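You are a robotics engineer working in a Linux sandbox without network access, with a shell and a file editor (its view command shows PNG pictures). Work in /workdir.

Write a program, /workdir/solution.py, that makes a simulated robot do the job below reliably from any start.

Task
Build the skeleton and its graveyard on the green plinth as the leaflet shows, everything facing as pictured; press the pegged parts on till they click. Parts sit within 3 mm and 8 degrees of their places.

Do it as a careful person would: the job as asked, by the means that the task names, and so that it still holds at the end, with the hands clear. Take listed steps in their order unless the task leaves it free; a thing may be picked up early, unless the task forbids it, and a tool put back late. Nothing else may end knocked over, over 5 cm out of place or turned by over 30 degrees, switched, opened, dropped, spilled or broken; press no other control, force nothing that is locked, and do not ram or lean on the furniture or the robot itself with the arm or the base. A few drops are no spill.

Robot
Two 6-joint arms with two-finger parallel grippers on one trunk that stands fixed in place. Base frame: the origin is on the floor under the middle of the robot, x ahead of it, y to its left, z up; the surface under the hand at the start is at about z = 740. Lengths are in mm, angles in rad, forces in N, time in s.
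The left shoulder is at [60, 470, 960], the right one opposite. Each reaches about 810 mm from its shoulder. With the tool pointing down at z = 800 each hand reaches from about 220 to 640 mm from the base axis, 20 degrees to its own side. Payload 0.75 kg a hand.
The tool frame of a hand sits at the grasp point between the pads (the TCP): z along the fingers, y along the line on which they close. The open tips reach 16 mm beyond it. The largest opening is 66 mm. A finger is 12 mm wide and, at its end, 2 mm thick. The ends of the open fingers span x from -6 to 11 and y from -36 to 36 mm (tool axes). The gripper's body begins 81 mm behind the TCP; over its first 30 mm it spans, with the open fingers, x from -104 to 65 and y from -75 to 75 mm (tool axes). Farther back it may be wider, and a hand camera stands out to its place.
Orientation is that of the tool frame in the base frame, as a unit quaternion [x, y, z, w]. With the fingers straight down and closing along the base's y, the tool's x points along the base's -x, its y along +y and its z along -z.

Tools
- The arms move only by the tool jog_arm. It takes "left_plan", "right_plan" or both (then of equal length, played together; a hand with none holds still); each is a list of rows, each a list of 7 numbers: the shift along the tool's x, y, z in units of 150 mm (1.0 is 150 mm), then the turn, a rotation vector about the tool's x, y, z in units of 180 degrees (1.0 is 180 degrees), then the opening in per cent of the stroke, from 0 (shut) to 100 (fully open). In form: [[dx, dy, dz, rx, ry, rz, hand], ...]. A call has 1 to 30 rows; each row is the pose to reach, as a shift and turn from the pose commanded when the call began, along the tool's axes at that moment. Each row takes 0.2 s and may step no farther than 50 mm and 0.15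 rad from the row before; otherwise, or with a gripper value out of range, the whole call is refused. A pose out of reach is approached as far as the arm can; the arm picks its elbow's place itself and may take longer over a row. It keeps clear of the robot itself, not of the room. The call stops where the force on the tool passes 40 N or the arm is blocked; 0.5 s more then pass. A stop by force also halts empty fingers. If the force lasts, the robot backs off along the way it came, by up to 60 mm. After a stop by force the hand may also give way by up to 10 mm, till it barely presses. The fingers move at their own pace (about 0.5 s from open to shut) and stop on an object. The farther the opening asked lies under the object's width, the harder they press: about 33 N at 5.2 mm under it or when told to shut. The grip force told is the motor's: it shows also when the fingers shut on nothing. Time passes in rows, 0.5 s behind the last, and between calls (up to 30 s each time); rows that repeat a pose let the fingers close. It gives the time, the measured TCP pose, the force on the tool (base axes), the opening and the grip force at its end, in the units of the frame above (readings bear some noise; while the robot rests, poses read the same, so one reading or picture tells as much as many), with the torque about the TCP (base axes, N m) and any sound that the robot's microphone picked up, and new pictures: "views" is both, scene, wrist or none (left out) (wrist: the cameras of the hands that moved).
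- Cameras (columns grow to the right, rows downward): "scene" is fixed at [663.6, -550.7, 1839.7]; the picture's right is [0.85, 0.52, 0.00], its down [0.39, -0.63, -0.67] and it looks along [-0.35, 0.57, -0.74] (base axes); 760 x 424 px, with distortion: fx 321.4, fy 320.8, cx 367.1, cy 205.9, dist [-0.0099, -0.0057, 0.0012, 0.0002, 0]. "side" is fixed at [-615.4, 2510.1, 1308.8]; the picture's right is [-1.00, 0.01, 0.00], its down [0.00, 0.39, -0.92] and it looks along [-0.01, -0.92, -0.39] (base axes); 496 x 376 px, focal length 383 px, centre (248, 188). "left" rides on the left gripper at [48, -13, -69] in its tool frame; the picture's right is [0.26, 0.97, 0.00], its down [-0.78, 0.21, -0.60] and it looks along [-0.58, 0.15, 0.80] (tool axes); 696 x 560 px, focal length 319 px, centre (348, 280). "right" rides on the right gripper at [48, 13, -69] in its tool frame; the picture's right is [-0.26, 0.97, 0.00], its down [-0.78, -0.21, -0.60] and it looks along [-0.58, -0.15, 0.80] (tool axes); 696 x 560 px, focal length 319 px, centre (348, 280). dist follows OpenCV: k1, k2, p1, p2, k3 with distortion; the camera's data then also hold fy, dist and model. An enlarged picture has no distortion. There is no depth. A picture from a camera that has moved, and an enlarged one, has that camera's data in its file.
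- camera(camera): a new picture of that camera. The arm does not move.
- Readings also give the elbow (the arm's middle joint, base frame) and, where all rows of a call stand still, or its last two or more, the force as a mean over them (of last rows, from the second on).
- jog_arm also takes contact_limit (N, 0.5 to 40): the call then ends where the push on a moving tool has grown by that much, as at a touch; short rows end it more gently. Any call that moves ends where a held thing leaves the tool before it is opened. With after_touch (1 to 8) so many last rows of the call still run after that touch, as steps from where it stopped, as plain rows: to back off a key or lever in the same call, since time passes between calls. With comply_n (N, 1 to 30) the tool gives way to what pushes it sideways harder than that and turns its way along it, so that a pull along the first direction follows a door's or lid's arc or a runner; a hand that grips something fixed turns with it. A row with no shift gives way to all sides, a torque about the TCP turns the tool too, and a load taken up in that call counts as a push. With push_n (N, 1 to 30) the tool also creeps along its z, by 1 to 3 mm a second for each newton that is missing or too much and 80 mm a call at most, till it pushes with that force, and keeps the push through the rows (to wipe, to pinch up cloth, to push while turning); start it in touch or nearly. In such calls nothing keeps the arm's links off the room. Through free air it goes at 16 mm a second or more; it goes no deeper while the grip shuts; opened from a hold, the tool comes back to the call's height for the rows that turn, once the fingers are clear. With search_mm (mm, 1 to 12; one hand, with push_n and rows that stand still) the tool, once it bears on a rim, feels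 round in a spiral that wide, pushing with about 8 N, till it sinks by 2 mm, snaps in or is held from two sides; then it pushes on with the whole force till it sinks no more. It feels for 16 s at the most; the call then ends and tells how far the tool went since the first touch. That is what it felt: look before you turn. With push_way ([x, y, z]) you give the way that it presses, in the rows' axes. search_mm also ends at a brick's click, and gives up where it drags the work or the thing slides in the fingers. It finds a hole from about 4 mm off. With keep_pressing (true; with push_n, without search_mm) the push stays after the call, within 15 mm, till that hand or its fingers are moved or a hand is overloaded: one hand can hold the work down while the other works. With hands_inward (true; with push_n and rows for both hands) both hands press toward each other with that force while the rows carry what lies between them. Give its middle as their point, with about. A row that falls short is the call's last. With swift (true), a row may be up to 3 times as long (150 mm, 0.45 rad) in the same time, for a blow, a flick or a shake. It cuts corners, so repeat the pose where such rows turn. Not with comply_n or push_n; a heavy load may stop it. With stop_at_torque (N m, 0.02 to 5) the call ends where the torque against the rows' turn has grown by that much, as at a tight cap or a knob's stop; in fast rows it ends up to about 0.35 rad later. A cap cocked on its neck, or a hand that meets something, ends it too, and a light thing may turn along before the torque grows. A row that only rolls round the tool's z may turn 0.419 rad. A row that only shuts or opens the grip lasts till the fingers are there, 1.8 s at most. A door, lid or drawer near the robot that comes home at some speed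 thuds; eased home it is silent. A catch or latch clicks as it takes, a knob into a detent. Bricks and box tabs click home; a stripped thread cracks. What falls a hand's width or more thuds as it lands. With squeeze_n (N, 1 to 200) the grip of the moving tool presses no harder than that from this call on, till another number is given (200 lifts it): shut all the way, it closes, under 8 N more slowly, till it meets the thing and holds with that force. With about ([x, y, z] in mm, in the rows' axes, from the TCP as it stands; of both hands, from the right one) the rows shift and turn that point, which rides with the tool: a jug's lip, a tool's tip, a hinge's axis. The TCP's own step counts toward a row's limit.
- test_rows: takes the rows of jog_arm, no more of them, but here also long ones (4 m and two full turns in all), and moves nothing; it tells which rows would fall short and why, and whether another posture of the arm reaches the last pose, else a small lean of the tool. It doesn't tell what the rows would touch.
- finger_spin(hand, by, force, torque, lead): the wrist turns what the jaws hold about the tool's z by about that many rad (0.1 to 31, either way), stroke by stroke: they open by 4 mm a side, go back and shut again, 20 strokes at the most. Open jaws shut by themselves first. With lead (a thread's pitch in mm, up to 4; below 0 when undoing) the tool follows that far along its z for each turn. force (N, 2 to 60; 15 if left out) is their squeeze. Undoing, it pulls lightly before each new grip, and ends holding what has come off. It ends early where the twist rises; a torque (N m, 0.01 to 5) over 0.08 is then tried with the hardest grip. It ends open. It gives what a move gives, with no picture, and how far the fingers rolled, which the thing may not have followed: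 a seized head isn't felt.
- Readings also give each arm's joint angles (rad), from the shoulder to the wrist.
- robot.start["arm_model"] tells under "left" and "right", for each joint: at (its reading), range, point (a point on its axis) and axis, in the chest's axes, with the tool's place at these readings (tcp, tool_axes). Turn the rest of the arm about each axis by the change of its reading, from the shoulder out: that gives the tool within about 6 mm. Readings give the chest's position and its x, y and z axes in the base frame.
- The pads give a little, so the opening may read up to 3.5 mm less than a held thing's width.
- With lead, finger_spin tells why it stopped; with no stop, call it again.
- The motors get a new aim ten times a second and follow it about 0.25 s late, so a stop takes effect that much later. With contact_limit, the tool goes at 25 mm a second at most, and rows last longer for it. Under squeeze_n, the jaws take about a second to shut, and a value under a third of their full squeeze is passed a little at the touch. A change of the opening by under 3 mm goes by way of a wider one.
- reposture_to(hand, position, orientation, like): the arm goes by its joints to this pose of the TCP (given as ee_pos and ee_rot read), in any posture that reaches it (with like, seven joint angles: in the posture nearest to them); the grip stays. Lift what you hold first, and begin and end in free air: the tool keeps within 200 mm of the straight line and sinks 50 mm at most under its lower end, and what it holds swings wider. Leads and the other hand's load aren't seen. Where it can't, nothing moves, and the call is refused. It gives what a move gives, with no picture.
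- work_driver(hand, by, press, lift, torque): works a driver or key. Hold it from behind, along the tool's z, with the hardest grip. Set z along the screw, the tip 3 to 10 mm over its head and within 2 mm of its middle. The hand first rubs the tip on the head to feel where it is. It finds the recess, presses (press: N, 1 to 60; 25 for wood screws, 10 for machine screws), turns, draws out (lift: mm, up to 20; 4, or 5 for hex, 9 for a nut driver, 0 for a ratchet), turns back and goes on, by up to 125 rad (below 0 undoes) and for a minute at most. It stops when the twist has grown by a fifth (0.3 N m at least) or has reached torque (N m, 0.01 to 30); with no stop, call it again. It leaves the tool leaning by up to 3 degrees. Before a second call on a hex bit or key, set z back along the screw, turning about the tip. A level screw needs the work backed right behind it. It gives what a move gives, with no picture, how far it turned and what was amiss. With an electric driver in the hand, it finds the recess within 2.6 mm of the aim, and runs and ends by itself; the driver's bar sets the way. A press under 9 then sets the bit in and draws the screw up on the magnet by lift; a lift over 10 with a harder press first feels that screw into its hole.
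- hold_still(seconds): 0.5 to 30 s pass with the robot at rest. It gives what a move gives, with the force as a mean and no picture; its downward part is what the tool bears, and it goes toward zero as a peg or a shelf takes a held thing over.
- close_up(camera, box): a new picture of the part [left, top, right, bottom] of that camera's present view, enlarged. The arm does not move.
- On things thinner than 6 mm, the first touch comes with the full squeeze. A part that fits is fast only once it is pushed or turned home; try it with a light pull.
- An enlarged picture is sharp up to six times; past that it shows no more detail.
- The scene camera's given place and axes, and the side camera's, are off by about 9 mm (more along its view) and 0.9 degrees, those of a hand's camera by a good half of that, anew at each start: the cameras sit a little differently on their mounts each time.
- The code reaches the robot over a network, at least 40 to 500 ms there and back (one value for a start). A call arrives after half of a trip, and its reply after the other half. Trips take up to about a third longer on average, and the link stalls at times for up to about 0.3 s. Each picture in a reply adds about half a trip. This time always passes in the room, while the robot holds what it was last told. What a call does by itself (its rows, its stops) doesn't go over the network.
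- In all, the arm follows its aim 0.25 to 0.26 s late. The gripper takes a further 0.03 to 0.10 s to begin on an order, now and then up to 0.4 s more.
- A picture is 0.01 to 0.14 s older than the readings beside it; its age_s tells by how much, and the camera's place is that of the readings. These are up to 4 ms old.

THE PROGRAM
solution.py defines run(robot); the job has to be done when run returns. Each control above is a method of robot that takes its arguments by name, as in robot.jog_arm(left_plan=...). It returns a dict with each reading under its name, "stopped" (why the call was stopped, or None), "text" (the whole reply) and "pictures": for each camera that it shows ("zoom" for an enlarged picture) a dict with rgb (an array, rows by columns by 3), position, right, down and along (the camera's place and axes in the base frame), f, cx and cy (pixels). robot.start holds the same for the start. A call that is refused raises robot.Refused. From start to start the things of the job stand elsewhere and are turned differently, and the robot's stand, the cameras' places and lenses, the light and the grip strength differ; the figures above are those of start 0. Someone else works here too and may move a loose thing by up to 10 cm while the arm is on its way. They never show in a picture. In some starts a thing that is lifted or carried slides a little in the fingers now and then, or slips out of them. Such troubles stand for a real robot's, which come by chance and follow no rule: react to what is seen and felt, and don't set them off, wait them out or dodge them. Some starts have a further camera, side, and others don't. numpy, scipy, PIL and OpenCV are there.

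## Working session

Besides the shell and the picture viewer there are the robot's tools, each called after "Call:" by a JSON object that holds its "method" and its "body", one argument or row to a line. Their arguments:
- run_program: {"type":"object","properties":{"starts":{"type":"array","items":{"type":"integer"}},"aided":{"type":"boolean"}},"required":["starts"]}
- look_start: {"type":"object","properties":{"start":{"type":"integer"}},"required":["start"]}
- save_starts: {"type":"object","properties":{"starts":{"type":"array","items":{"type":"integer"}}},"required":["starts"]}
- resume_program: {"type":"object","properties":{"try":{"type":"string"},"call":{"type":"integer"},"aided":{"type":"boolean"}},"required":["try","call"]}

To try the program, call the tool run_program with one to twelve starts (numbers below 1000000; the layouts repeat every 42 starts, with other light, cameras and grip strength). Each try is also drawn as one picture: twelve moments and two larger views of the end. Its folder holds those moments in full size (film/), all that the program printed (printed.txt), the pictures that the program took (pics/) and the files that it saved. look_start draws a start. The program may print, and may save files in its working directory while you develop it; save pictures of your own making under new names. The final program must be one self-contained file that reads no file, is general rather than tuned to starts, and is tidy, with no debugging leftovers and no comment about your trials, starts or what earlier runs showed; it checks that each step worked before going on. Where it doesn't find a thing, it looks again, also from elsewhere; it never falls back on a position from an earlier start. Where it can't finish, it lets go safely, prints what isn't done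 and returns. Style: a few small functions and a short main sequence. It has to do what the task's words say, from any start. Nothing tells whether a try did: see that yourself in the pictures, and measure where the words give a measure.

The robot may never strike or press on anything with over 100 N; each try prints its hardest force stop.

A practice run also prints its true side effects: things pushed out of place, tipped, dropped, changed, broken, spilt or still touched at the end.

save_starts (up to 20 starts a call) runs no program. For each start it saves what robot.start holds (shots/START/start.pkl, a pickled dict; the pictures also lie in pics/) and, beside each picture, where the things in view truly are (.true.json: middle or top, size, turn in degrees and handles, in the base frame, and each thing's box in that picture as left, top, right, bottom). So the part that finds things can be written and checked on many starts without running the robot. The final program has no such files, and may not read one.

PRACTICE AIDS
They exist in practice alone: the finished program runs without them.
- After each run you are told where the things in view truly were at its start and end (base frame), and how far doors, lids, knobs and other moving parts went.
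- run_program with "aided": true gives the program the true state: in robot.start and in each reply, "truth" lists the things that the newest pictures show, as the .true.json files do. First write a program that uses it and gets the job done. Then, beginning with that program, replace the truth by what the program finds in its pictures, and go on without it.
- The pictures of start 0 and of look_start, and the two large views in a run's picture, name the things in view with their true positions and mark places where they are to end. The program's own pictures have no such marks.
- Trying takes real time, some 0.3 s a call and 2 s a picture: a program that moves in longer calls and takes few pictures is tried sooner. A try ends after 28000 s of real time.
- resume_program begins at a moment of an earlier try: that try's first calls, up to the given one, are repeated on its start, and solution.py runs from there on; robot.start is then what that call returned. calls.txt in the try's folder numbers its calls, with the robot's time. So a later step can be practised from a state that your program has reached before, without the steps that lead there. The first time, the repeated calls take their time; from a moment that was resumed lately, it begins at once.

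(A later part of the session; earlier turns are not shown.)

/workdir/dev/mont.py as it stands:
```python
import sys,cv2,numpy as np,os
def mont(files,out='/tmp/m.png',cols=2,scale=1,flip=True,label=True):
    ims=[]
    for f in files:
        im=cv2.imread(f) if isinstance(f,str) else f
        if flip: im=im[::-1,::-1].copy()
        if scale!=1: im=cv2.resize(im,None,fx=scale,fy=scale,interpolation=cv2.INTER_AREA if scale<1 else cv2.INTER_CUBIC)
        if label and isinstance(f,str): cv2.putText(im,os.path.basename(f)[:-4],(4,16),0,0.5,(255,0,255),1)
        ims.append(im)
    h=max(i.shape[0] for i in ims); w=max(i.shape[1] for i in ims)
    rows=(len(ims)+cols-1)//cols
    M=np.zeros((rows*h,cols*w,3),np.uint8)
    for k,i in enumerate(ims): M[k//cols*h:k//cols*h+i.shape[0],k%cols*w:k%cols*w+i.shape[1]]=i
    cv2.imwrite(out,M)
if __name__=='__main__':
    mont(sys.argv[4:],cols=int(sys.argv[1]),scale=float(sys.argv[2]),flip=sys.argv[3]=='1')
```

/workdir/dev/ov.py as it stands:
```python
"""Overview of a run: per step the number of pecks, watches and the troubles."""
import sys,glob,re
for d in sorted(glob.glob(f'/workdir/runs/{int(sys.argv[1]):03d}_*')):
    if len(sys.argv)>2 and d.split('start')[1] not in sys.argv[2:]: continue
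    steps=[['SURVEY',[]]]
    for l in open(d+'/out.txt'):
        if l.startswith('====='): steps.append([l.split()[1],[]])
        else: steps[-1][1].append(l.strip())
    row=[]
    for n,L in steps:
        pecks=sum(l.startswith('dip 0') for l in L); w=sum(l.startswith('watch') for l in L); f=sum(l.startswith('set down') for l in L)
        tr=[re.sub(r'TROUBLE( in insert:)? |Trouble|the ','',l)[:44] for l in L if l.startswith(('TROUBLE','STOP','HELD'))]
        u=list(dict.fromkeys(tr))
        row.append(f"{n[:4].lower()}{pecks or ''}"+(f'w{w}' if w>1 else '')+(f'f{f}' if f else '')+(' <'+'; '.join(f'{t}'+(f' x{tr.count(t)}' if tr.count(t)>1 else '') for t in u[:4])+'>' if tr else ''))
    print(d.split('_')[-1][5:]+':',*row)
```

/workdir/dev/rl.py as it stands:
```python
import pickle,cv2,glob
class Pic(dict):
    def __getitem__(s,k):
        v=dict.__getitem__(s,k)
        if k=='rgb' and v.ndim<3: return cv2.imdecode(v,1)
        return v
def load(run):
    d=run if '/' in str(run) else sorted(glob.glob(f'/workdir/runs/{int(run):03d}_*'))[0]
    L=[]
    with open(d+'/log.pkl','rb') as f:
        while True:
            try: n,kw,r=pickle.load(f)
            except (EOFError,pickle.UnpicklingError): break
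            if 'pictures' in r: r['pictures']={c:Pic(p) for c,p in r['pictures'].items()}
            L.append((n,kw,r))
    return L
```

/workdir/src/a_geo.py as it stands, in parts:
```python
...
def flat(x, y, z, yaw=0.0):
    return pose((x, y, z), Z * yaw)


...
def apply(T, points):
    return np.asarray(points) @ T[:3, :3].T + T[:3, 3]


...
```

```bash
cd /workdir/dev; export OMP_NUM_THREADS=1; timeout 400 python t64.py 040_132 leg 1 2>&1 | grep -v "dip\|aimed\|press" | cut -c1-200 | head -40
```

```text
  plan leg left cost 5.88 lean 5.0 5.0 w 8 from [541.23 114.23] goal [ 307.11  -21.64  793.3    -0.     -0.   -179.9 ]
  locate rack 0.66 10.81 [-0.07  0.37  0.35 -0.13 -0.1   0.  ]
  sighted leg 0.59 [-0.82 -0.31  1.13 -0.51  0.41  0.32]
  sighted leg 0.56 [-0.21 -0.53  1.25 -0.18 -0.34 -0.  ]
  width 6.9 8 [-0.4   0.   -0.23]
False
  lock left 0.74 2026.23 [ 0.03 -0.08 -0.34  0.1  -0.16  0.04]
  watch 0.84 270 [ 0.    0.95 -0.31] [ 0.26 -0.92  1.98  1.42  1.24 -1.48]
  lock right 0.65 2189.01 [ 1.3   0.21 -1.27 -0.11 -0.1   0.04]
  measure [ 0.6  -0.21 26.54  0.18  0.09  0.83] dH [-0.05  0.13  0.14 -0.25  0.36 -0.65] dB [-0.26  0.07  0.01] [-0.21  0.03  0.2 ] 0.63 0.87 0.54 0.76 0.60 0.43!
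  measure [ 0.14  0.93 12.33  0.12 -0.12 -0.55] dH [-0.52  0.1   0.66 -0.1  -0.14  0.39] dB [0.08 0.1  0.06] [-0.19  0.09 -0.07] 0.58 0.78 0.55 0.76 0.62 0.45!
  crept [-0.61 -0.99 -2.06  0.01 -0.11 -0.  ]
  measure [-0.74  2.45 12.24  0.32 -0.26 -1.08] dH [-0.63  0.1   0.83  0.25 -0.43  0.82] dB [ 0.22 -0.08  0.13] [-0.24  0.13  0.02] 0.59 0.76 0.56 0.76 0.55 0.43!
  measure [-0.36  2.6  10.02  0.01 -0.4  -1.23] dH [-0.64  0.08  0.73  0.32 -0.53  0.92] dB [ 0.05  0.17 -0.09] [-0.02 -0.05 -0.38] 0.57 0.76 0.56 0.77 0.51 0.47!
  measure [-0.13  3.24 13.96 -0.04 -0.2  -0.93] dH [-0.77  0.07  0.56  0.59 -0.41  0.64] dB [-0.18 -0.15 -0.08] [-0.17  0.01 -0.02] 0.58 0.77 0.56 0.78 0.58 0.41!
  crept [ 0.3  -1.77 -3.88  0.49 -0.31 -0.23]
  measure [-0.81  2.66 11.86 -0.26 -0.32 -0.52] dH [ 0.17  0.58  0.29  0.76 -0.6   0.28] dB [0.1  0.32 0.26] [-0.14 -0.12 -0.  ] 0.58 0.75 0.55 0.75 0.56 0.52
  crept [-0.51 -4.8  -2.75  0.85 -0.53 -0.32]
  measure [-0.71  1.72 13.45 -0.23 -0.39 -0.52] dH [ 0.15  0.65  0.27  0.63 -0.59  0.37] dB [ 0.16  0.13 -0.07] [ 0.03  0.05 -0.05] 0.57 0.75 0.56 0.77 0.54 0.55
  measure [-0.5   3.51 10.28  0.09 -0.33 -0.75] dH [-0.54  0.05  0.54  0.41 -0.57  0.37] dB [-0.08  0.08 -0.16] [ 0.05  0.19 -0.08] 0.57 0.76 0.55 0.73 0.52 0.51!
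  crept [ 0.37  1.01  0.22 -0.24  0.22 -0.01]
    swung 0.43 0.42 [ 2.95 -0.26 -0.27  0.22 -1.35 -1.47]
  measure [ 6.41  1.3  13.85  0.68 -0.42 -1.4 ] dH [-2.05 -0.44  0.27 -0.05 -0.8   1.35] dB [-0.1  -0.39  0.13] [1.93 1.51 0.33] 0.61 0.89 0.52 0.61 0.43 0.51!
    swung 0.44 0.41 [ 2.19  1.33 -0.4   0.27 -0.85 -1.48]
  measure [ 2.15  4.21  9.46  0.85 -0.51 -0.31] dH [-0.39  0.1   1.05 -0.08 -1.01  0.7 ] dB [0.57 0.23 0.14] [ 0.13 -0.34  0.07] 0.60 0.82 0.52 0.60 0.44 0.52
    swung 0.41 0.4 [ 0.28  0.55 -2.5   1.98 -4.5   0.42]
  measure [ 2.28  5.46 10.07  2.52 -2.14  1.04] dH [-0.11  0.4   1.12 -0.48 -0.41  1.27] dB [ 0.01 -0.37  0.03] [-0.04 -0.21  0.12] 0.59 0.83 0.52 0.60 0.41 0.43!
  watch 1.71 340 [ 0.75  0.43 -0.5 ] [ 2.   -1.11  1.93 -1.16  1.33  0.17]
  lock right 0.5 857.67 [-0.13  0.25 -0.14 -0.02 -0.05  0.18]
  crept [-2.16 -0.54  8.28  0.68 -0.2   0.39]
  crept [-0.6   0.9  -0.55 -1.14 -2.71 -2.58]
    swung 0.4 0.47 [ 2.87 -3.21 -0.87  1.73 -5.26 -0.48]
  measure [12.89  5.7  44.96  1.14 -0.62  0.87] dH [-2.8  -0.88  4.8  -0.21  1.66  1.01] dB [0.18 0.57 2.99] [-0.76  1.91 -0.35] 0.71 0.93 0.64 0.77 0.40 0.30!
    swung 0.0 0.0 [-11.87  -2.88   9.21   0.08 -12.     0.1 ]
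  measure [122.51 -57.18 100.17  85.38 -14.6  140.48] dH [ 0.54 -1.33  2.    0.38  0.17  0.2 ] dB [-0.67 -1.11 -2.59] [ 0.29 -3.07  0.96] 0.52 0.67 0.52 0.66 0.00! 0.38
  TROUBLE in insert: the leg and its seat cannot be made out
  watch 0.84 420 [ 0.48  0.82 -0.31] [ 2.53 -1.68  2.85 -1.3   1.29  1.08]
  lock right 0.5 778.47 [-0.25  0.06  1.09 -0.03  0.11 -0.04]
    swung 0.0 0.0 [ -8.14  -3.03  10.45   0.17 -24.     0.19]
  measure [124.75 -59.76 101.35  86.28 -14.47 140.37] dH [0. 0. 0. 0. 0. 0.] dB [ 0.03  0.31 -0.27] [ 1.88 -0.14  0.11] 0.44 0.56 0.49 0.65 0.00! 0.00!
```

Call:
{"method": "run_program", "body": {
  "starts": [168,169,170,171,172,173,174,175,176,178,179,180],
  "aided": true
}}

```text
start 168: the program ran to its end; ended at 2277 s after 1169 calls; force stops 0; side effects: none; picture: runs/041_start168/film.png
truly, at the start (base frame, mm): graveyard plinth middle [421.0, -101.0, 771.0], turned -135.0 degrees; gravestone middle [486.0, -260.0, 776.0], turned -90.0 degrees; grave cross middle [486.0, -336.0, 779.0], turned -90.0 degrees; picket fence middle [431.0, -260.0, 766.0], turned -90.0 degrees; picket fence middle [431.0, -336.0, 766.0], turned -90.0 degrees; toy candle middle [388.0, -298.0, 770.0], turned -90.0 degrees; leg bone middle [464.0, 169.0, 767.0], turned 180.0 degrees; arm bone middle [465.0, 93.0, 768.0], turned 180.0 degrees; leg bone middle [464.0, 131.0, 767.0], turned -180.0 degrees; arm bone middle [465.0, 55.0, 768.0], turned 180.0 degrees; grinning pumpkin middle [220.0, -148.0, 755.0], turned 99.0 degrees; raven middle [233.0, -206.0, 757.0], turned 79.0 degrees; pelvis middle [472.0, 232.0, 753.0], turned 179.0 degrees; backbone middle [335.0, 227.0, 758.0], turned -136.0 degrees; ribcage middle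 [212.0, 63.0, 765.0], turned -77.0 degrees; grinning skull middle [354.0, 86.0, 773.0], turned -74.0 degrees
truly, at the end (base frame, mm): graveyard plinth middle [312.0, 2.0, 771.0], turned -91.0 degrees; gravestone middle [355.0, 68.0, 777.0], turned -91.0 degrees; grave cross middle [353.0, -65.0, 780.0], turned -91.0 degrees; picket fence middle [261.0, 69.0, 767.0], turned 89.0 degrees; picket fence middle [259.0, -63.0, 767.0], turned -91.0 degrees; toy candle middle [305.0, -64.0, 771.0], turned 179.0 degrees; leg bone middle [290.0, -12.0, 781.0], turned 178.0 degrees; arm bone middle [312.0, -32.0, 869.0], turned 179.0 degrees; leg bone middle [290.0, 17.0, 781.0], turned 179.0 degrees; arm bone middle [313.0, 36.0, 869.0], turned 179.0 degrees; grinning pumpkin middle [307.0, 68.0, 768.0], turned -91.0 degrees; raven middle [355.0, 64.0, 822.0], turned -92.0 degrees; pelvis middle [338.0, 2.0, 807.0], turned 89.0 degrees; backbone middle [338.0, 2.0, 829.0], turned 88.0 degrees; ribcage middle [338.0, 2.0, 865.0], turned -91.0 degrees; grinning skull middle [339.0, 2.0, 917.0], turned -91.0 degrees
left 0 real 3358

start 169: the program ran to its end; ended at 2021 s after 1097 calls; force stops 0; side effects: none; picture: runs/041_start169/film.png
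truly, at the start (base frame, mm): graveyard plinth middle [381.0, 11.0, 771.0], turned -88.0 degrees; gravestone middle [486.0, -160.0, 776.0], turned -90.0 degrees; grave cross middle [486.0, -236.0, 779.0], turned -90.0 degrees; picket fence middle [431.0, -160.0, 766.0], turned -90.0 degrees; picket fence middle [431.0, -236.0, 766.0], turned -90.0 degrees; toy candle middle [388.0, -198.0, 770.0], turned -90.0 degrees; leg bone middle [464.0, 269.0, 767.0], turned 180.0 degrees; arm bone middle [465.0, 193.0, 768.0], turned 180.0 degrees; leg bone middle [464.0, 231.0, 767.0], turned 180.0 degrees; arm bone middle [465.0, 155.0, 768.0], turned 180.0 degrees; grinning pumpkin middle [254.0, -100.0, 755.0], turned 39.0 degrees; raven middle [341.0, 145.0, 757.0], turned -92.0 degrees; pelvis middle [499.0, 23.0, 753.0], turned 60.0 degrees; backbone middle [535.0, 311.0, 758.0], turned -128.0 degrees; ribcage middle [351.0, 309.0, 765.0], turned -139.0 degrees; grinning skull middle [313.0, 220.0, 773.0], turned 42.0 degrees
truly, at the end (base frame, mm): graveyard plinth middle [301.0, -5.0, 771.0], turned -90.0 degrees; gravestone middle [344.0, 61.0, 777.0], turned -90.0 degrees; grave cross middle [343.0, -72.0, 780.0], turned -90.0 degrees; picket fence middle [249.0, 62.0, 767.0], turned 90.0 degrees; picket fence middle [249.0, -71.0, 767.0], turned -90.0 degrees; toy candle middle [295.0, -71.0, 771.0], turned -179.0 degrees; leg bone middle [279.0, -19.0, 781.0], turned 179.0 degrees; arm bone middle [301.0, -39.0, 869.0], turned 179.0 degrees; leg bone middle [280.0, 10.0, 781.0], turned 179.0 degrees; arm bone middle [302.0, 29.0, 869.0], turned 179.0 degrees; grinning pumpkin middle [295.0, 61.0, 768.0], turned -91.0 degrees; raven middle [344.0, 58.0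, 822.0], turned -90.0 degrees; pelvis middle [327.0, -5.0, 807.0], turned 90.0 degrees; backbone middle [327.0, -5.0, 829.0], turned 89.0 degrees; ribcage middle [327.0, -5.0, 865.0], turned 89.0 degrees; grinning skull middle [328.0, -5.0, 917.0], turned -90.0 degrees
left 0 real 3030

start 170: the program ran to its end; ended at 2243 s after 1238 calls; force stops 0; side effects: none; picture: runs/041_start170/film.png
truly, at the start (base frame, mm): graveyard plinth middle [427.0, -137.0, 771.0], turned -17.0 degrees; gravestone middle [486.0, -310.0, 776.0], turned -90.0 degrees; grave cross middle [486.0, -386.0, 779.0], turned -90.0 degrees; picket fence middle [431.0, -310.0, 766.0], turned -90.0 degrees; picket fence middle [431.0, -386.0, 766.0], turned -90.0 degrees; toy candle middle [388.0, -348.0, 770.0], turned -90.0 degrees; leg bone middle [464.0, 119.0, 767.0], turned 180.0 degrees; arm bone middle [465.0, 43.0, 768.0], turned 180.0 degrees; leg bone middle [464.0, 81.0, 767.0], turned 180.0 degrees; arm bone middle [465.0, 5.0, 768.0], turned 180.0 degrees; grinning pumpkin middle [241.0, -274.0, 755.0], turned -2.0 degrees; raven middle [259.0, -83.0, 757.0], turned -163.0 degrees; pelvis middle [379.0, 163.0, 753.0], turned -72.0 degrees; backbone middle [329.0, 102.0, 758.0], turned 114.0 degrees; ribcage middle [257.0, 68.0, 765.0], turned -90.0 degrees; grinning skull middle [251.0, -195.0, 773.0], turned 134.0 degrees
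truly, at the end (base frame, mm): graveyard plinth middle [300.0, -4.0, 771.0], turned -90.0 degrees; gravestone middle [342.0, 62.0, 777.0], turned -90.0 degrees; grave cross middle [342.0, -70.0, 780.0], turned -90.0 degrees; picket fence middle [248.0, 63.0, 767.0], turned 90.0 degrees; picket fence middle [247.0, -70.0, 767.0], turned -90.0 degrees; toy candle middle [293.0, -70.0, 771.0], turned -179.0 degrees; leg bone middle [278.0, -19.0, 781.0], turned 180.0 degrees; arm bone middle [300.0, -37.0, 869.0], turned 180.0 degrees; leg bone middle [278.0, 11.0, 781.0], turned 180.0 degrees; arm bone middle [300.0, 30.0, 869.0], turned 180.0 degrees; grinning pumpkin middle [294.0, 62.0, 768.0], turned -91.0 degrees; raven middle [342.0, 59.0, 822.0], turned -91.0 degrees; pelvis middle [326.0, -4.0, 807.0], turned -90.0 degrees; backbone middle [326.0, -4.0, 829.0], turned -1.0 degrees; ribcage middle [326.0, -4.0, 865.0], turned 90.0 degrees; grinning skull middle [326.0, -4.0, 917.0], turned -90.0 degrees
left 0 real 3442

start 171: the program ran to its end; ended at 2383 s after 1214 calls; force stops 0; side effects: none; picture: runs/041_start171/film.png
truly, at the start (base frame, mm): graveyard plinth middle [407.0, -29.0, 771.0], turned -94.0 degrees; gravestone middle [486.0, -210.0, 776.0], turned -90.0 degrees; grave cross middle [486.0, -286.0, 779.0], turned -90.0 degrees; picket fence middle [431.0, -210.0, 766.0], turned -90.0 degrees; picket fence middle [431.0, -286.0, 766.0], turned -90.0 degrees; toy candle middle [388.0, -248.0, 770.0], turned -90.0 degrees; leg bone middle [464.0, 219.0, 767.0], turned 180.0 degrees; arm bone middle [465.0, 143.0, 768.0], turned 180.0 degrees; leg bone middle [464.0, 181.0, 767.0], turned 180.0 degrees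; arm bone middle [465.0, 105.0, 768.0], turned 180.0 degrees; grinning pumpkin middle [533.0, -120.0, 755.0], turned 156.0 degrees; raven middle [291.0, -95.0, 757.0], turned -146.0 degrees; pelvis middle [261.0, 50.0, 753.0], turned -37.0 degrees; backbone middle [266.0, 161.0, 758.0], turned -122.0 degrees; ribcage middle [360.0, 181.0, 765.0], turned 5.0 degrees; grinning skull middle [533.0, 40.0, 773.0], turned 139.0 degrees
truly, at the end (base frame, mm): graveyard plinth middle [289.0, -12.0, 771.0], turned -92.0 degrees; gravestone middle [334.0, 52.0, 777.0], turned -92.0 degrees; grave cross middle [328.0, -80.0, 780.0], turned -92.0 degrees; picket fence middle [239.0, 56.0, 767.0], turned 88.0 degrees; picket fence middle [234.0, -76.0, 767.0], turned -92.0 degrees; toy candle middle [280.0, -79.0, 771.0], turned 178.0 degrees; leg bone middle [266.0, -26.0, 781.0], turned 177.0 degrees; arm bone middle [287.0, -46.0, 869.0], turned 177.0 degrees; leg bone middle [268.0, 4.0, 781.0], turned 177.0 degrees; arm bone middle [291.0, 22.0, 869.0], turned 177.0 degrees; grinning pumpkin middle [286.0, 54.0, 768.0], turned -94.0 degrees; raven middle [334.0, 49.0, 822.0], turned -92.0 degrees; pelvis middle [315.0, -14.0, 807.0], turned -93.0 degrees; backbone middle [315.0, -14.0, 829.0], turned 177.0 degrees; ribcage middle [315.0, -14.0, 865.0], turned -93.0 degrees; grinning skull middle [315.0, -14.0, 917.0], turned -92.0 degrees
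left 0 real 4245

start 172: the program ran to its end; ended at 2686 s after 1172 calls; force stops 0; side effects: none; picture: runs/041_start172/film.png
truly, at the start (base frame, mm): graveyard plinth middle [487.0, -53.0, 771.0], turned -76.0 degrees; gravestone middle [536.0, -210.0, 776.0], turned -90.0 degrees; grave cross middle [536.0, -286.0, 779.0], turned -90.0 degrees; picket fence middle [481.0, -210.0, 766.0], turned -90.0 degrees; picket fence middle [481.0, -286.0, 766.0], turned -90.0 degrees; toy candle middle [438.0, -248.0, 770.0], turned -90.0 degrees; leg bone middle [514.0, 219.0, 767.0], turned 180.0 degrees; arm bone middle [515.0, 143.0, 768.0], turned 180.0 degrees; leg bone middle [514.0, 181.0, 767.0], turned 180.0 degrees; arm bone middle [515.0, 105.0, 768.0], turned 180.0 degrees; grinning pumpkin middle [599.0, -352.0, 755.0], turned -78.0 degrees; raven middle [351.0, -11.0, 757.0], turned -162.0 degrees; pelvis middle [328.0, -77.0, 753.0], turned 101.0 degrees; backbone middle [475.0, 255.0, 758.0], turned -4.0 degrees; ribcage middle [390.0, 265.0, 765.0], turned -101.0 degrees; grinning skull middle [422.0, 119.0, 773.0], turned 88.0 degrees
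truly, at the end (base frame, mm): graveyard plinth middle [301.0, 10.0, 771.0], turned -89.0 degrees; gravestone middle [343.0, 76.0, 777.0], turned -90.0 degrees; grave cross middle [344.0, -56.0, 780.0], turned -89.0 degrees; picket fence middle [249.0, 75.0, 767.0], turned 90.0 degrees; picket fence middle [250.0, -57.0, 767.0], turned -89.0 degrees; toy candle middle [296.0, -57.0, 771.0], turned -180.0 degrees; leg bone middle [280.0, -5.0, 781.0], turned 180.0 degrees; arm bone middle [301.0, -24.0, 869.0], turned 180.0 degrees; leg bone middle [280.0, 24.0, 781.0], turned -179.0 degrees; arm bone middle [302.0, 44.0, 869.0], turned 180.0 degrees; grinning pumpkin middle [295.0, 76.0, 768.0], turned -89.0 degrees; raven middle [343.0, 73.0, 822.0], turned -91.0 degrees; pelvis middle [327.0, 10.0, 807.0], turned 90.0 degrees; backbone middle [327.0, 10.0, 829.0], turned -92.0 degrees; ribcage middle [327.0, 10.0, 865.0], turned 90.0 degrees; grinning skull middle [328.0, 10.0, 917.0], turned -90.0 degrees
left 0 real 3699

start 173: the program ran to its end; ended at 2403 s after 1207 calls; force stops 0; side effects: none; picture: runs/041_start173/film.png
truly, at the start (base frame, mm): graveyard plinth middle [518.0, 32.0, 771.0], turned 1.0 degrees; gravestone middle [536.0, -110.0, 776.0], turned -90.0 degrees; grave cross middle [536.0, -186.0, 779.0], turned -90.0 degrees; picket fence middle [481.0, -110.0, 766.0], turned -90.0 degrees; picket fence middle [481.0, -186.0, 766.0], turned -90.0 degrees; toy candle middle [438.0, -148.0, 770.0], turned -90.0 degrees; leg bone middle [514.0, 319.0, 767.0], turned 180.0 degrees; arm bone middle [515.0, 243.0, 768.0], turned 180.0 degrees; leg bone middle [514.0, 281.0, 767.0], turned 180.0 degrees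; arm bone middle [515.0, 205.0, 768.0], turned 180.0 degrees; grinning pumpkin middle [584.0, -135.0, 755.0], turned 175.0 degrees; raven middle [347.0, 16.0, 757.0], turned -103.0 degrees; pelvis middle [356.0, 173.0, 753.0], turned 115.0 degrees; backbone middle [509.0, 381.0, 758.0], turned -164.0 degrees; ribcage middle [395.0, 333.0, 765.0], turned 97.0 degrees; grinning skull middle [579.0, 157.0, 773.0], turned 22.0 degrees
truly, at the end (base frame, mm): graveyard plinth middle [301.0, -6.0, 771.0], turned -90.0 degrees; gravestone middle [343.0, 60.0, 777.0], turned -90.0 degrees; grave cross middle [343.0, -72.0, 780.0], turned -90.0 degrees; picket fence middle [249.0, 61.0, 767.0], turned 90.0 degrees; picket fence middle [248.0, -72.0, 767.0], turned -90.0 degrees; toy candle middle [295.0, -72.0, 771.0], turned 177.0 degrees; leg bone middle [279.0, -21.0, 781.0], turned 180.0 degrees; arm bone middle [301.0, -40.0, 869.0], turned 180.0 degrees; leg bone middle [279.0, 9.0, 781.0], turned 180.0 degrees; arm bone middle [301.0, 28.0, 869.0], turned 180.0 degrees; grinning pumpkin middle [295.0, 60.0, 768.0], turned -90.0 degrees; raven middle [343.0, 57.0, 822.0], turned -90.0 degrees; pelvis middle [327.0, -6.0, 807.0], turned 90.0 degrees; backbone middle [327.0, -6.0, 829.0], turned 89.0 degrees; ribcage middle [327.0, -6.0, 865.0], turned 90.0 degrees; grinning skull middle [327.0, -6.0, 917.0], turned -90.0 degrees
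left 0 real 3578

start 174: the program ran to its end; ended at 2161 s after 1198 calls; force stops 0; side effects: none; picture: runs/041_start174/film.png
truly, at the start (base frame, mm): graveyard plinth middle [451.0, -143.0, 771.0], turned -90.0 degrees; gravestone middle [536.0, -310.0, 776.0], turned -90.0 degrees; grave cross middle [536.0, -386.0, 779.0], turned -90.0 degrees; picket fence middle [481.0, -310.0, 766.0], turned -90.0 degrees; picket fence middle [481.0, -386.0, 766.0], turned -90.0 degrees; toy candle middle [438.0, -348.0, 770.0], turned -90.0 degrees; leg bone middle [514.0, 119.0, 767.0], turned 180.0 degrees; arm bone middle [515.0, 43.0, 768.0], turned 180.0 degrees; leg bone middle [514.0, 81.0, 767.0], turned 180.0 degrees; arm bone middle [515.0, 5.0, 768.0], turned 180.0 degrees; grinning pumpkin middle [295.0, -235.0, 755.0], turned 32.0 degrees; raven middle [589.0, -453.0, 757.0], turned -5.0 degrees; pelvis middle [347.0, -152.0, 753.0], turned 89.0 degrees; backbone middle [553.0, -107.0, 758.0], turned -12.0 degrees; ribcage middle [295.0, 158.0, 765.0], turned 156.0 degrees; grinning skull middle [432.0, 39.0, 773.0], turned 28.0 degrees
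truly, at the end (base frame, mm): graveyard plinth middle [305.0, -5.0, 771.0], turned -90.0 degrees; gravestone middle [348.0, 61.0, 777.0], turned -90.0 degrees; grave cross middle [348.0, -71.0, 780.0], turned -90.0 degrees; picket fence middle [253.0, 61.0, 767.0], turned 90.0 degrees; picket fence middle [253.0, -71.0, 767.0], turned -90.0 degrees; toy candle middle [299.0, -71.0, 771.0], turned 180.0 degrees; leg bone middle [284.0, -20.0, 781.0], turned 179.0 degrees; arm bone middle [305.0, -39.0, 869.0], turned 180.0 degrees; leg bone middle [284.0, 10.0, 781.0], turned 180.0 degrees; arm bone middle [306.0, 29.0, 869.0], turned 180.0 degrees; grinning pumpkin middle [300.0, 61.0, 768.0], turned -90.0 degrees; raven middle [348.0, 58.0, 822.0], turned -91.0 degrees; pelvis middle [331.0, -5.0, 807.0], turned 89.0 degrees; backbone middle [331.0, -5.0, 829.0], turned -92.0 degrees; ribcage middle [331.0, -5.0, 865.0], turned 90.0 degrees; grinning skull middle [332.0, -5.0, 917.0], turned -87.0 degrees
left 0 real 3522

start 175: the program ran to its end; ended at 2648 s after 1191 calls; force stops 0; side effects: none; picture: runs/041_start175/film.png
truly, at the start (base frame, mm): graveyard plinth middle [518.0, -120.0, 771.0], turned 10.0 degrees; gravestone middle [536.0, -260.0, 776.0], turned -90.0 degrees; grave cross middle [536.0, -336.0, 779.0], turned -90.0 degrees; picket fence middle [481.0, -260.0, 766.0], turned -90.0 degrees; picket fence middle [481.0, -336.0, 766.0], turned -90.0 degrees; toy candle middle [438.0, -298.0, 770.0], turned -90.0 degrees; leg bone middle [514.0, 169.0, 767.0], turned 180.0 degrees; arm bone middle [515.0, 93.0, 768.0], turned 180.0 degrees; leg bone middle [514.0, 131.0, 767.0], turned 180.0 degrees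; arm bone middle [515.0, 55.0, 768.0], turned 180.0 degrees; grinning pumpkin middle [266.0, -348.0, 755.0], turned 83.0 degrees; pelvis middle [280.0, 215.0, 753.0], turned 76.0 degrees; backbone middle [600.0, 68.0, 758.0], turned -179.0 degrees; ribcage middle [322.0, 121.0, 765.0], turned -168.0 degrees; grinning skull middle [367.0, -62.0, 773.0], turned -147.0 degrees; top hat middle [619.0, -361.0, 753.0], turned -84.0 degrees
truly, at the end (base frame, mm): graveyard plinth middle [303.0, -4.0, 771.0], turned -90.0 degrees; gravestone middle [345.0, 62.0, 777.0], turned -90.0 degrees; grave cross middle [345.0, -71.0, 780.0], turned -90.0 degrees; picket fence middle [251.0, 62.0, 767.0], turned 90.0 degrees; picket fence middle [250.0, -70.0, 767.0], turned -90.0 degrees; toy candle middle [297.0, -71.0, 771.0], turned 180.0 degrees; leg bone middle [281.0, -19.0, 781.0], turned 179.0 degrees; arm bone middle [303.0, -38.0, 869.0], turned 179.0 degrees; leg bone middle [281.0, 11.0, 781.0], turned 179.0 degrees; arm bone middle [303.0, 30.0, 869.0], turned 179.0 degrees; grinning pumpkin middle [297.0, 62.0, 768.0], turned -91.0 degrees; raven middle [345.0, 59.0, 822.0], turned -90.0 degrees; pelvis middle [329.0, -4.0, 807.0], turned -90.0 degrees; backbone middle [329.0, -4.0, 829.0], turned 89.0 degrees; ribcage middle [329.0, -4.0, 865.0], turned 89.0 degrees; grinning skull middle [329.0, -4.0, 917.0], turned -91.0 degrees
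left 0 real 3775

start 176: the program ran to its end; ended at 2679 s after 1269 calls; force stops 0; side effects: none; picture: runs/041_start176/film.png
truly, at the start (base frame, mm): graveyard plinth middle [401.0, -143.0, 771.0], turned -90.0 degrees; gravestone middle [486.0, -310.0, 776.0], turned -90.0 degrees; grave cross middle [486.0, -386.0, 779.0], turned -90.0 degrees; picket fence middle [431.0, -310.0, 766.0], turned -90.0 degrees; picket fence middle [431.0, -386.0, 766.0], turned -90.0 degrees; toy candle middle [388.0, -348.0, 770.0], turned -90.0 degrees; leg bone middle [464.0, 119.0, 767.0], turned 180.0 degrees; arm bone middle [465.0, 43.0, 768.0], turned 180.0 degrees; leg bone middle [464.0, 81.0, 767.0], turned 180.0 degrees; arm bone middle [465.0, 5.0, 768.0], turned 180.0 degrees; grinning pumpkin middle [325.0, -415.0, 755.0], turned 142.0 degrees; raven middle [282.0, -234.0, 757.0], turned 166.0 degrees; pelvis middle [237.0, -90.0, 753.0], turned -11.0 degrees; backbone middle [356.0, 74.0, 758.0], turned -123.0 degrees; ribcage middle [272.0, 6.0, 765.0], turned 66.0 degrees; grinning skull middle [511.0, -55.0, 773.0], turned -165.0 degrees
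truly, at the end (base frame, mm): graveyard plinth middle [311.0, -11.0, 771.0], turned -90.0 degrees; gravestone middle [353.0, 55.0, 777.0], turned -90.0 degrees; grave cross middle [352.0, -78.0, 780.0], turned -90.0 degrees; picket fence middle [259.0, 55.0, 767.0], turned 90.0 degrees; picket fence middle [258.0, -77.0, 767.0], turned -90.0 degrees; toy candle middle [304.0, -78.0, 771.0], turned -179.0 degrees; leg bone middle [289.0, -27.0, 781.0], turned -180.0 degrees; arm bone middle [311.0, -45.0, 869.0], turned 180.0 degrees; leg bone middle [289.0, 4.0, 781.0], turned 180.0 degrees; raven middle [353.0, 52.0, 822.0], turned -91.0 degrees; pelvis middle [337.0, -11.0, 807.0], turned -91.0 degrees; backbone middle [337.0, -11.0, 829.0], turned 180.0 degrees; ribcage middle [336.0, -11.0, 865.0], turned 90.0 degrees; grinning skull middle [337.0, -11.0, 917.0], turned -90.0 degrees; top hat middle [338.0, -11.0, 956.0], turned -65.0 degrees; spider abdomen middle [246.0, 355.0, 761.0], turned -110.0 degrees
left 0 real 3816

start 178: the program ran to its end; ended at 2598 s after 1205 calls; force stops 0; side effects: none; picture: runs/041_start178/film.png
truly, at the start (base frame, mm): graveyard plinth middle [506.0, -23.0, 771.0], turned -95.0 degrees; gravestone middle [536.0, -210.0, 776.0], turned -90.0 degrees; grave cross middle [536.0, -286.0, 779.0], turned -90.0 degrees; picket fence middle [481.0, -210.0, 766.0], turned -90.0 degrees; picket fence middle [481.0, -286.0, 766.0], turned -90.0 degrees; toy candle middle [438.0, -248.0, 770.0], turned -90.0 degrees; leg bone middle [514.0, 219.0, 767.0], turned 180.0 degrees; arm bone middle [515.0, 143.0, 768.0], turned 180.0 degrees; leg bone middle [514.0, 181.0, 767.0], turned 180.0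 degrees; arm bone middle [515.0, 105.0, 768.0], turned 180.0 degrees; grinning pumpkin middle [289.0, -299.0, 755.0], turned 119.0 degrees; raven middle [423.0, -171.0, 757.0], turned -128.0 degrees; pelvis middle [396.0, 185.0, 753.0], turned 52.0 degrees; backbone middle [349.0, -23.0, 758.0], turned -116.0 degrees; ribcage middle [468.0, 271.0, 765.0], turned 158.0 degrees; grinning skull middle [381.0, 75.0, 773.0], turned 83.0 degrees
truly, at the end (base frame, mm): graveyard plinth middle [299.0, -2.0, 771.0], turned -91.0 degrees; gravestone middle [342.0, 63.0, 777.0], turned -91.0 degrees; grave cross middle [340.0, -69.0, 780.0], turned -91.0 degrees; picket fence middle [248.0, 65.0, 767.0], turned 89.0 degrees; picket fence middle [246.0, -68.0, 767.0], turned -91.0 degrees; toy candle middle [292.0, -69.0, 771.0], turned 177.0 degrees; leg bone middle [277.0, -17.0, 781.0], turned 179.0 degrees; arm bone middle [298.0, -36.0, 869.0], turned 179.0 degrees; leg bone middle [277.0, 14.0, 781.0], turned 177.0 degrees; arm bone middle [300.0, 32.0, 869.0], turned 179.0 degrees; grinning pumpkin middle [294.0, 64.0, 768.0], turned -91.0 degrees; raven middle [342.0, 60.0, 822.0], turned -91.0 degrees; pelvis middle [325.0, -3.0, 807.0], turned -91.0 degrees; backbone middle [325.0, -3.0, 829.0], turned 179.0 degrees; ribcage middle [325.0, -3.0, 865.0], turned 89.0 degrees; grinning skull middle [325.0, -3.0, 917.0], turned -91.0 degrees
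left 0 real 3719

start 179: the program ran to its end; ended at 2122 s after 1115 calls; force stops 0; side effects: none; picture: runs/041_start179/film.png
truly, at the start (base frame, mm): graveyard plinth middle [442.0, -68.0, 771.0], turned -27.0 degrees; gravestone middle [486.0, -260.0, 776.0], turned -90.0 degrees; grave cross middle [486.0, -336.0, 779.0], turned -90.0 degrees; picket fence middle [431.0, -260.0, 766.0], turned -90.0 degrees; picket fence middle [431.0, -336.0, 766.0], turned -90.0 degrees; toy candle middle [388.0, -298.0, 770.0], turned -90.0 degrees; leg bone middle [464.0, 169.0, 767.0], turned 180.0 degrees; arm bone middle [465.0, 93.0, 768.0], turned 180.0 degrees; leg bone middle [464.0, 131.0, 767.0], turned 180.0 degrees; arm bone middle [465.0, 55.0, 768.0], turned 180.0 degrees; grinning pumpkin middle [289.0, -355.0, 755.0], turned 166.0 degrees; pelvis middle [285.0, -54.0, 753.0], turned -38.0 degrees; backbone middle [466.0, 219.0, 758.0], turned -117.0 degrees; ribcage middle [289.0, 203.0, 765.0], turned -107.0 degrees; grinning skull middle [351.0, 101.0, 773.0], turned 13.0 degrees; top hat middle [529.0, -399.0, 753.0], turned 178.0 degrees
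truly, at the end (base frame, mm): graveyard plinth middle [303.0, 7.0, 771.0], turned -89.0 degrees; gravestone middle [344.0, 74.0, 777.0], turned -89.0 degrees; grave cross middle [347.0, -58.0, 780.0], turned -89.0 degrees; picket fence middle [250.0, 72.0, 767.0], turned 91.0 degrees; picket fence middle [252.0, -60.0, 767.0], turned -89.0 degrees; leg bone middle [282.0, -8.0, 781.0], turned -179.0 degrees; arm bone middle [304.0, -27.0, 869.0], turned -179.0 degrees; leg bone middle [281.0, 22.0, 781.0], turned 180.0 degrees; arm bone middle [303.0, 41.0, 869.0], turned -179.0 degrees; grinning pumpkin middle [296.0, 73.0, 768.0], turned -89.0 degrees; pelvis middle [329.0, 8.0, 807.0], turned -89.0 degrees; backbone middle [329.0, 8.0, 829.0], turned 91.0 degrees; ribcage middle [329.0, 8.0, 865.0], turned 91.0 degrees; grinning skull middle [330.0, 8.0, 917.0], turned -89.0 degrees; top hat middle [331.0, 8.0, 956.0], turned -180.0 degrees; spider leg middle [338.0, 310.0, 772.0], turned -90.0 degrees
left 0 real 3190

start 180: the program ran to its end; ended at 2098 s after 1109 calls; force stops 0; side effects: none; picture: runs/041_start180/film.png
truly, at the start (base frame, mm): graveyard plinth middle [512.0, -76.0, 771.0], turned 175.0 degrees; gravestone middle [586.0, -210.0, 776.0], turned -90.0 degrees; grave cross middle [586.0, -286.0, 779.0], turned -90.0 degrees; picket fence middle [531.0, -210.0, 766.0], turned -90.0 degrees; picket fence middle [531.0, -286.0, 766.0], turned -90.0 degrees; toy candle middle [488.0, -248.0, 770.0], turned -90.0 degrees; leg bone middle [564.0, 219.0, 767.0], turned 180.0 degrees; arm bone middle [565.0, 143.0, 768.0], turned 180.0 degrees; leg bone middle [564.0, 181.0, 767.0], turned 180.0 degrees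; arm bone middle [565.0, 105.0, 768.0], turned 180.0 degrees; grinning pumpkin middle [352.0, -282.0, 755.0], turned -179.0 degrees; raven middle [300.0, -133.0, 757.0], turned -161.0 degrees; pelvis middle [448.0, 172.0, 753.0], turned -33.0 degrees; backbone middle [616.0, 313.0, 758.0], turned 114.0 degrees; ribcage middle [454.0, 259.0, 765.0], turned 77.0 degrees; grinning skull middle [417.0, -221.0, 773.0], turned -123.0 degrees
truly, at the end (base frame, mm): graveyard plinth middle [337.0, -4.0, 771.0], turned -94.0 degrees; gravestone middle [383.0, 59.0, 777.0], turned -93.0 degrees; grave cross middle [375.0, -73.0, 780.0], turned -94.0 degrees; picket fence middle [289.0, 65.0, 767.0], turned -94.0 degrees; picket fence middle [281.0, -67.0, 767.0], turned -94.0 degrees; toy candle middle [327.0, -70.0, 771.0], turned 177.0 degrees; leg bone middle [315.0, -17.0, 781.0], turned 176.0 degrees; arm bone middle [335.0, -38.0, 869.0], turned 176.0 degrees; leg bone middle [316.0, 13.0, 781.0], turned 176.0 degrees; arm bone middle [340.0, 30.0, 869.0], turned 176.0 degrees; grinning pumpkin middle [335.0, 62.0, 768.0], turned -91.0 degrees; raven middle [383.0, 56.0, 822.0], turned -94.0 degrees; pelvis middle [363.0, -6.0, 807.0], turned 86.0 degrees; backbone middle [363.0, -6.0, 829.0], turned 86.0 degrees; ribcage middle [363.0, -6.0, 865.0], turned 86.0 degrees; grinning skull middle [364.0, -6.0, 917.0], turned -93.0 degrees
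left 0 real 3436
```

```bash
cd /workdir; python dev/ov.py 041 | cut -c1-260; grep -c crept runs/041_*/out.txt; ls runs/041_start168; cat runs/041_start168/printed.txt
```

```text
168: survf2 fenc1 fenc1 cros1 grav1 cand1 pump2f1 rave1f1 <STOP None [ 1.1 -0.9  1.8 -0.1  0.8 -0.2] [0; ('arm could not get there')> pelv1 leg1 leg1 back1 ribc1 arm1 arm1 skul1 hat1
169: survf2 fenc1 fenc2 cros1 grav1 cand2 pump1 rave1 pelv1 leg1 leg1 back1 ribc1 arm1 arm1 skul1 hat1
170: survf5 fenc1 fenc5w2 cros1 grav1 cand1 pump1 rave1 pelv1 leg2 leg1 back1 ribc1 arm1 arm1 skul1 hat1
171: survf3 fenc1 fenc1 cros3 grav1 cand1 pump1f1 rave1 pelv1 leg1 leg2 back1 ribc1 arm1 <arm and its seat cannot be made out; no hand can watch seat x2> arm1 skul1f1 hat1
172: survf3 <Lost(plinth)> fenc1 fenc1 cros1 grav1 cand1 pump1f1 rave1 pelv1 leg1 leg1 back1 ribc1 arm1 arm1 skul1 hat1
173: survf3 <Lost(plinth)> fenc1 fenc4 cros1 grav1 cand1 pump1f1 rave1 pelv1 leg1 leg1 back1 ribc1 arm1 arm1 skul2 hat1
174: survf1 fenc3 fenc1 cros2 grav1 cand1 pump1 rave2f1 pelv1 leg1 leg1 back1 ribc1 arm1f1 arm1 skul1 hat1
175: survf3 fenc1 fenc2 cros1 grav1 cand1 pump1 rave1f1 pelv1 leg1 leg1 back1f1 ribc1 arm1 arm1 skul1 hat1f1
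176: survf4 fenc3 fenc1 cros1 grav1 cand1 pump1 rave1f1 pelv1 leg1 leg1 back1 ribc1f1 <Lost(ribcage); STOP stopped in row 9 (right hand): held thi; ('stopped in row 9 (right hand): held thing > arm1 arm1 skul1f1 hat1
178: survf2 <('skull slipped out')> fenc2 fenc1 cros1 grav1 cand1 pump1 rave2 pelv1 leg1 leg1 back1 ribc1 arm1 arm1 skul1 hat1
179: survf3 fenc1 fenc1 cros1 grav1 cand1 pump2 rave1 pelv1 leg1 leg1 back1 <('backbone stands otherwise than was thought> ribc1 arm1 arm1 skul1 hat1 <('there is no free way for arm')>
180: survf2 fenc1 fenc1 cros1 grav1 cand1 pump1f1 rave1 pelv1 leg1 leg1 back1 ribc1 arm1 arm1 skul1 hat1
runs/041_start168/out.txt:2
runs/041_start169/out.txt:2
runs/041_start170/out.txt:2
runs/041_start171/out.txt:1
runs/041_start172/out.txt:5
runs/041_start173/out.txt:1
runs/041_start174/out.txt:5
runs/041_start175/out.txt:2
runs/041_start176/out.txt:1
runs/041_start178/out.txt:2
runs/041_start179/out.txt:1
runs/041_start180/out.txt:3
calls.txt
film
film.png
log.pkl
out.txt
pics
printed.txt
solution.py
left 0 real 3358
```

View /workdir/runs/041_start171/film.png

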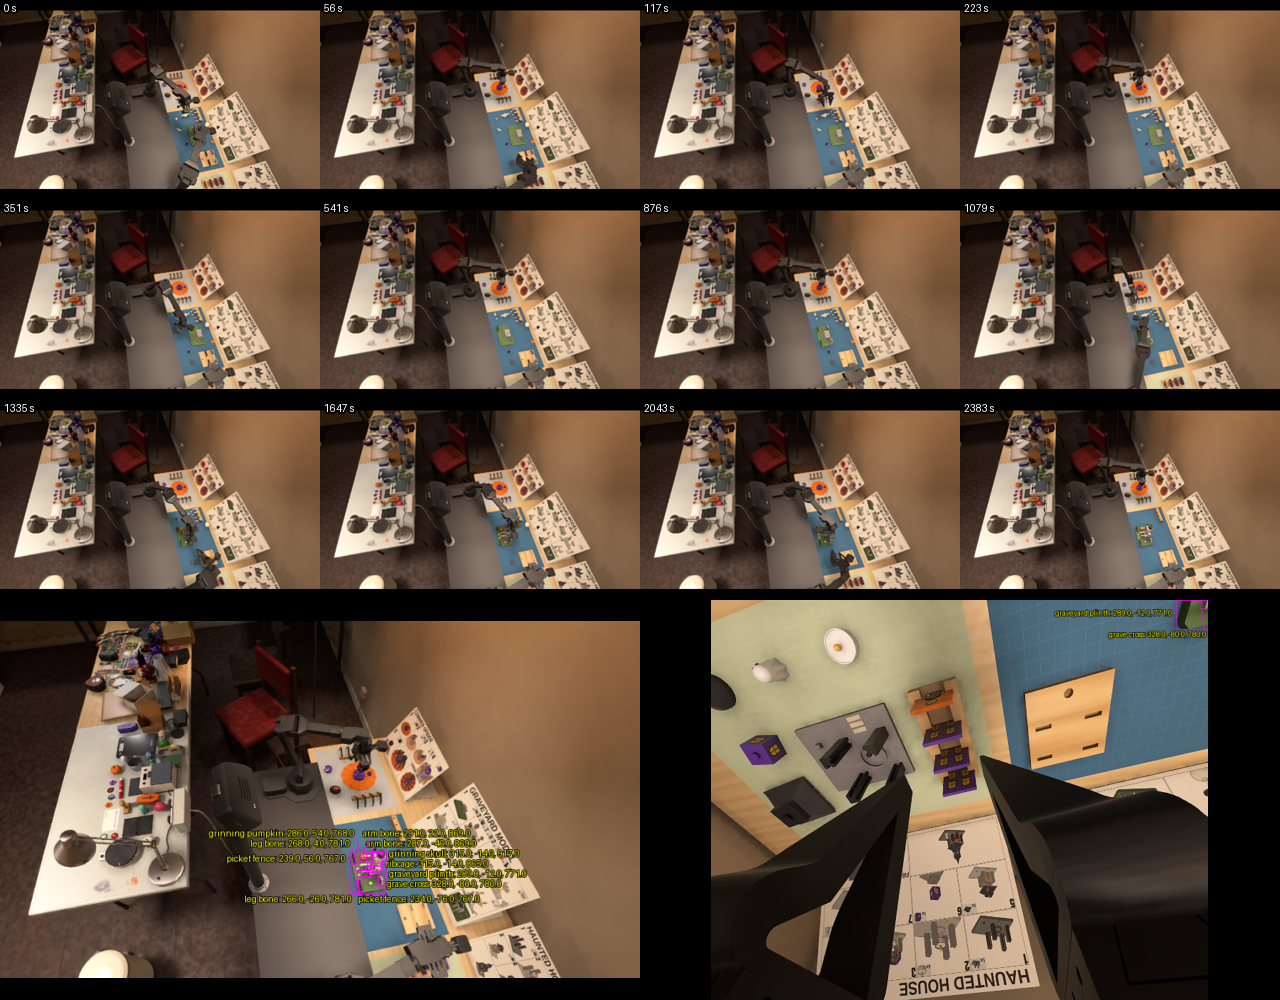

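```bash
cd /workdir/dev; export OMP_NUM_THREADS=1; cat > endt.py <<'E'
from lib import *
for d in sorted(glob.glob(f'/workdir/runs/{sys.argv[1]}_*')):
    last={}; pl=None
    for k,kw,r in load(d):
        t=r.get('truth'); t=(t['things'] if isinstance(t,dict) else t) or []
        for x in t:
            if x['name']=='graveyard plinth': pl=x
        for x in t:
            if x['name'] in('top hat','raven','toy candle','grinning pumpkin','grinning skull'):
                c=apply(inv(flat(*pl['centre'][:2],0,rad(pl['yaw']+90))),x['centre'])
                last[x['name'].split()[-1]]=f"{c.round()} {x.get('tilt')}"
    print(d[-3:],last)
E
python endt.py 041; cd ..; awk '/===== ARM/{n++} n==1' runs/041_start171/out.txt | cut -c1-210 | head -70
```

```text
168 {'candle': '[ -6. -66. 771.] 0', 'pumpkin': '[ -6.  66. 768.] 0', 'raven': '[ 42.  63. 822.] 0', 'skull': '[ 27.   0. 917.] 0'}
169 {'candle': '[ -6. -66. 771.] 0', 'pumpkin': '[ -6.  66. 768.] 0', 'raven': '[ 43.  63. 822.] 0', 'skull': '[ 27.   0. 917.] 0'}
170 {'candle': '[ -7. -66. 771.] 0', 'pumpkin': '[ -6.  66. 768.] 0', 'raven': '[ 42.  63. 822.] 0', 'skull': '[ 26.   0. 917.] 0'}
171 {'candle': '[ -7. -67. 771.] 0', 'pumpkin': '[ -5.  66. 768.] 0', 'raven': '[ 43.  63. 822.] 0', 'skull': '[ 26.  -1. 917.] 0'}
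172 {'candle': '[ -6. -67. 771.] 0', 'pumpkin': '[ -5.  66. 768.] 0', 'raven': '[ 43.  62. 822.] 0', 'skull': '[ 27.  -0. 917.] 0'}
173 {'candle': '[ -6. -66. 771.] 0', 'pumpkin': '[ -6.  66. 768.] 0', 'raven': '[ 42.  63. 822.] 0', 'skull': '[ 26.   0. 917.] 0', 'hat': '[ 28.   0. 956.] 0'}
174 {'candle': '[ -6. -66. 771.] 0', 'pumpkin': '[ -5.  66. 768.] 0', 'raven': '[ 43.  63. 822.] 0', 'skull': '[ 27.   0. 917.] 0'}
175 {'candle': '[ -6. -67. 771.] 0', 'pumpkin': '[ -6.  66. 768.] 0', 'skull': '[ 26.   0. 917.] 0', 'hat': '[ 28.   0. 956.] 0', 'raven': '[ 42.  63. 822.] 0'}
176 {'candle': '[ -7. -67. 771.] 0', 'pumpkin': '[ -6.  66. 768.] 0', 'raven': '[ 42.  63. 822.] 0', 'skull': '[ 26.   0. 917.] 0'}
178 {'candle': '[ -6. -67. 771.] 0', 'pumpkin': '[ -6.  66. 768.] 0', 'raven': '[ 42.  63. 822.] 0', 'skull': '[ 26.  -1. 917.] 0'}
179 {'candle': '[ -5. -66. 771.] 0', 'pumpkin': '[ -6.  66. 768.] 0', 'skull': '[ 27.   1. 917.] 0', 'hat': '[-255. -228.  753.] 0', 'raven': '[ 43.  63. 822.] 0'}
180 {'candle': '[ -5. -67. 771.] 0', 'pumpkin': '[ -7.  66. 768.] 0', 'raven': '[ 42.  63. 822.] 0', 'skull': '[ 27.  -0. 917.] 0', 'hat': '[-128. -117.  753.] 0'}
===== ARM call 952 real 2377
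  plan arm left cost 3.68 lean 4.0 0.0 w 8 from [495.2 113.3] goal [324.2  26.2 881.    0.    0.  178.2]
  locate rack 0.73 9.41 [ 0.5 -0.7  0.  -0.  -0.2 -0. ]
  sighted arm 0.49 [ 0.9  0.2  2.   0.  -0.4 -0.1]
  sighted arm 0.46 [-0.2 -0.2 -0.4 -0.6 -0.1  0.4]
  width 6.8 8 [-0.   0.   0.3]
  lock left 0.7 1825.0 [-0.4  0.2 -1.   0.2  0.1  0. ]
  watch 0.46 210 [-0.7  0.7 -0.3] [ 0.5 -0.5  1.1  1.3  1.6  1.4]
  lock right 0.65 3348.61 [ 0.4  0.6  0.6 -0.4 -0.   0. ]
    swung 0.47 0.49 [-0.8  1.1 -0.2 -1.5 -0.4  0.5]
  measure [ 0.5 -0.6 29.1 -1.1 -0.3  0.2] dH [-0.  -0.4  0.5 -1.   0.3 -0.3] dB [ 0.2  0.2 -0.2] [0.4 0.4 0. ] 0.65 0.64 0.57 0.58 0.47 0.46
    aimed 3 [ 0.1  0.1 12.5] 0.37
    swung 0.5 0.52 [-1.   0.8  0.5 -1.3 -0.5  0.2]
  measure [ 1.1 -0.7 12.8 -0.7 -0.3  0.3] dH [ 1.   0.7 -0.1 -0.7  0.2 -0.3] dB [-0.2 -0.2 -0.1] [-0.1 -0.   0.3] 0.66 0.65 0.56 0.55 0.50 0.45
    aimed 1 [ 0.   0.4 13.1] 0.25
    dip 0 [ 0.8 -1.1  5.9]
  measure [ 0.8 -0.6  6.  -1.5 -0.5  0.6] dH [-0.1  0.2  0.1 -0.  -0.  -0.1] dB [-0.2  0.2 -0.1] [-0.3  0.   0. ] 0.65 0.66 0.57 0.59 0.53 0.49
    press 2 [ 0.9 -0.8  0.5 -1.9 -0.9  0.6] [ 1.4 -1.9  3.9] 6.8
    relaxed [ 1.  -0.9  0.4 -1.9 -0.9  0.6]
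    swung 0.45 0.5 [-0.9  0.3  0.6  0.6  5.8  0.6]
  measure [ 0.9 -0.5  0.6 -2.2 -1.   0.6] dH [-0.5 -0.3 -0.2 -0.2  0.1 -0. ] dB [-0.   0.4  0.1] [-0.2 -0.2 -0.1] 0.62 0.65 0.55 0.56 0.45! 0.43
  TROUBLE in insert: the arm and its seat cannot be made out
  TROUBLE in insert: no hand can watch the seat
  TROUBLE in insert: no hand can watch the seat
    press 2 [ 0.6 -0.6  0.8 -0.3 -0.2  0.2] [-1.5  1.7  2.5] 6.8
    relaxed [ 0.8 -0.9  0.7 -0.3 -0.2  0.2]
  lock right 0.64 3300.69 [ 0.  -0.3 -0.3  0.1  0.4  0.1]
  check right 0.61 0.49 61.92 0.97 [ 0.3  0.4  0.9 -0.1  0.4  1.3] far 0.53 64.13 0.93
```

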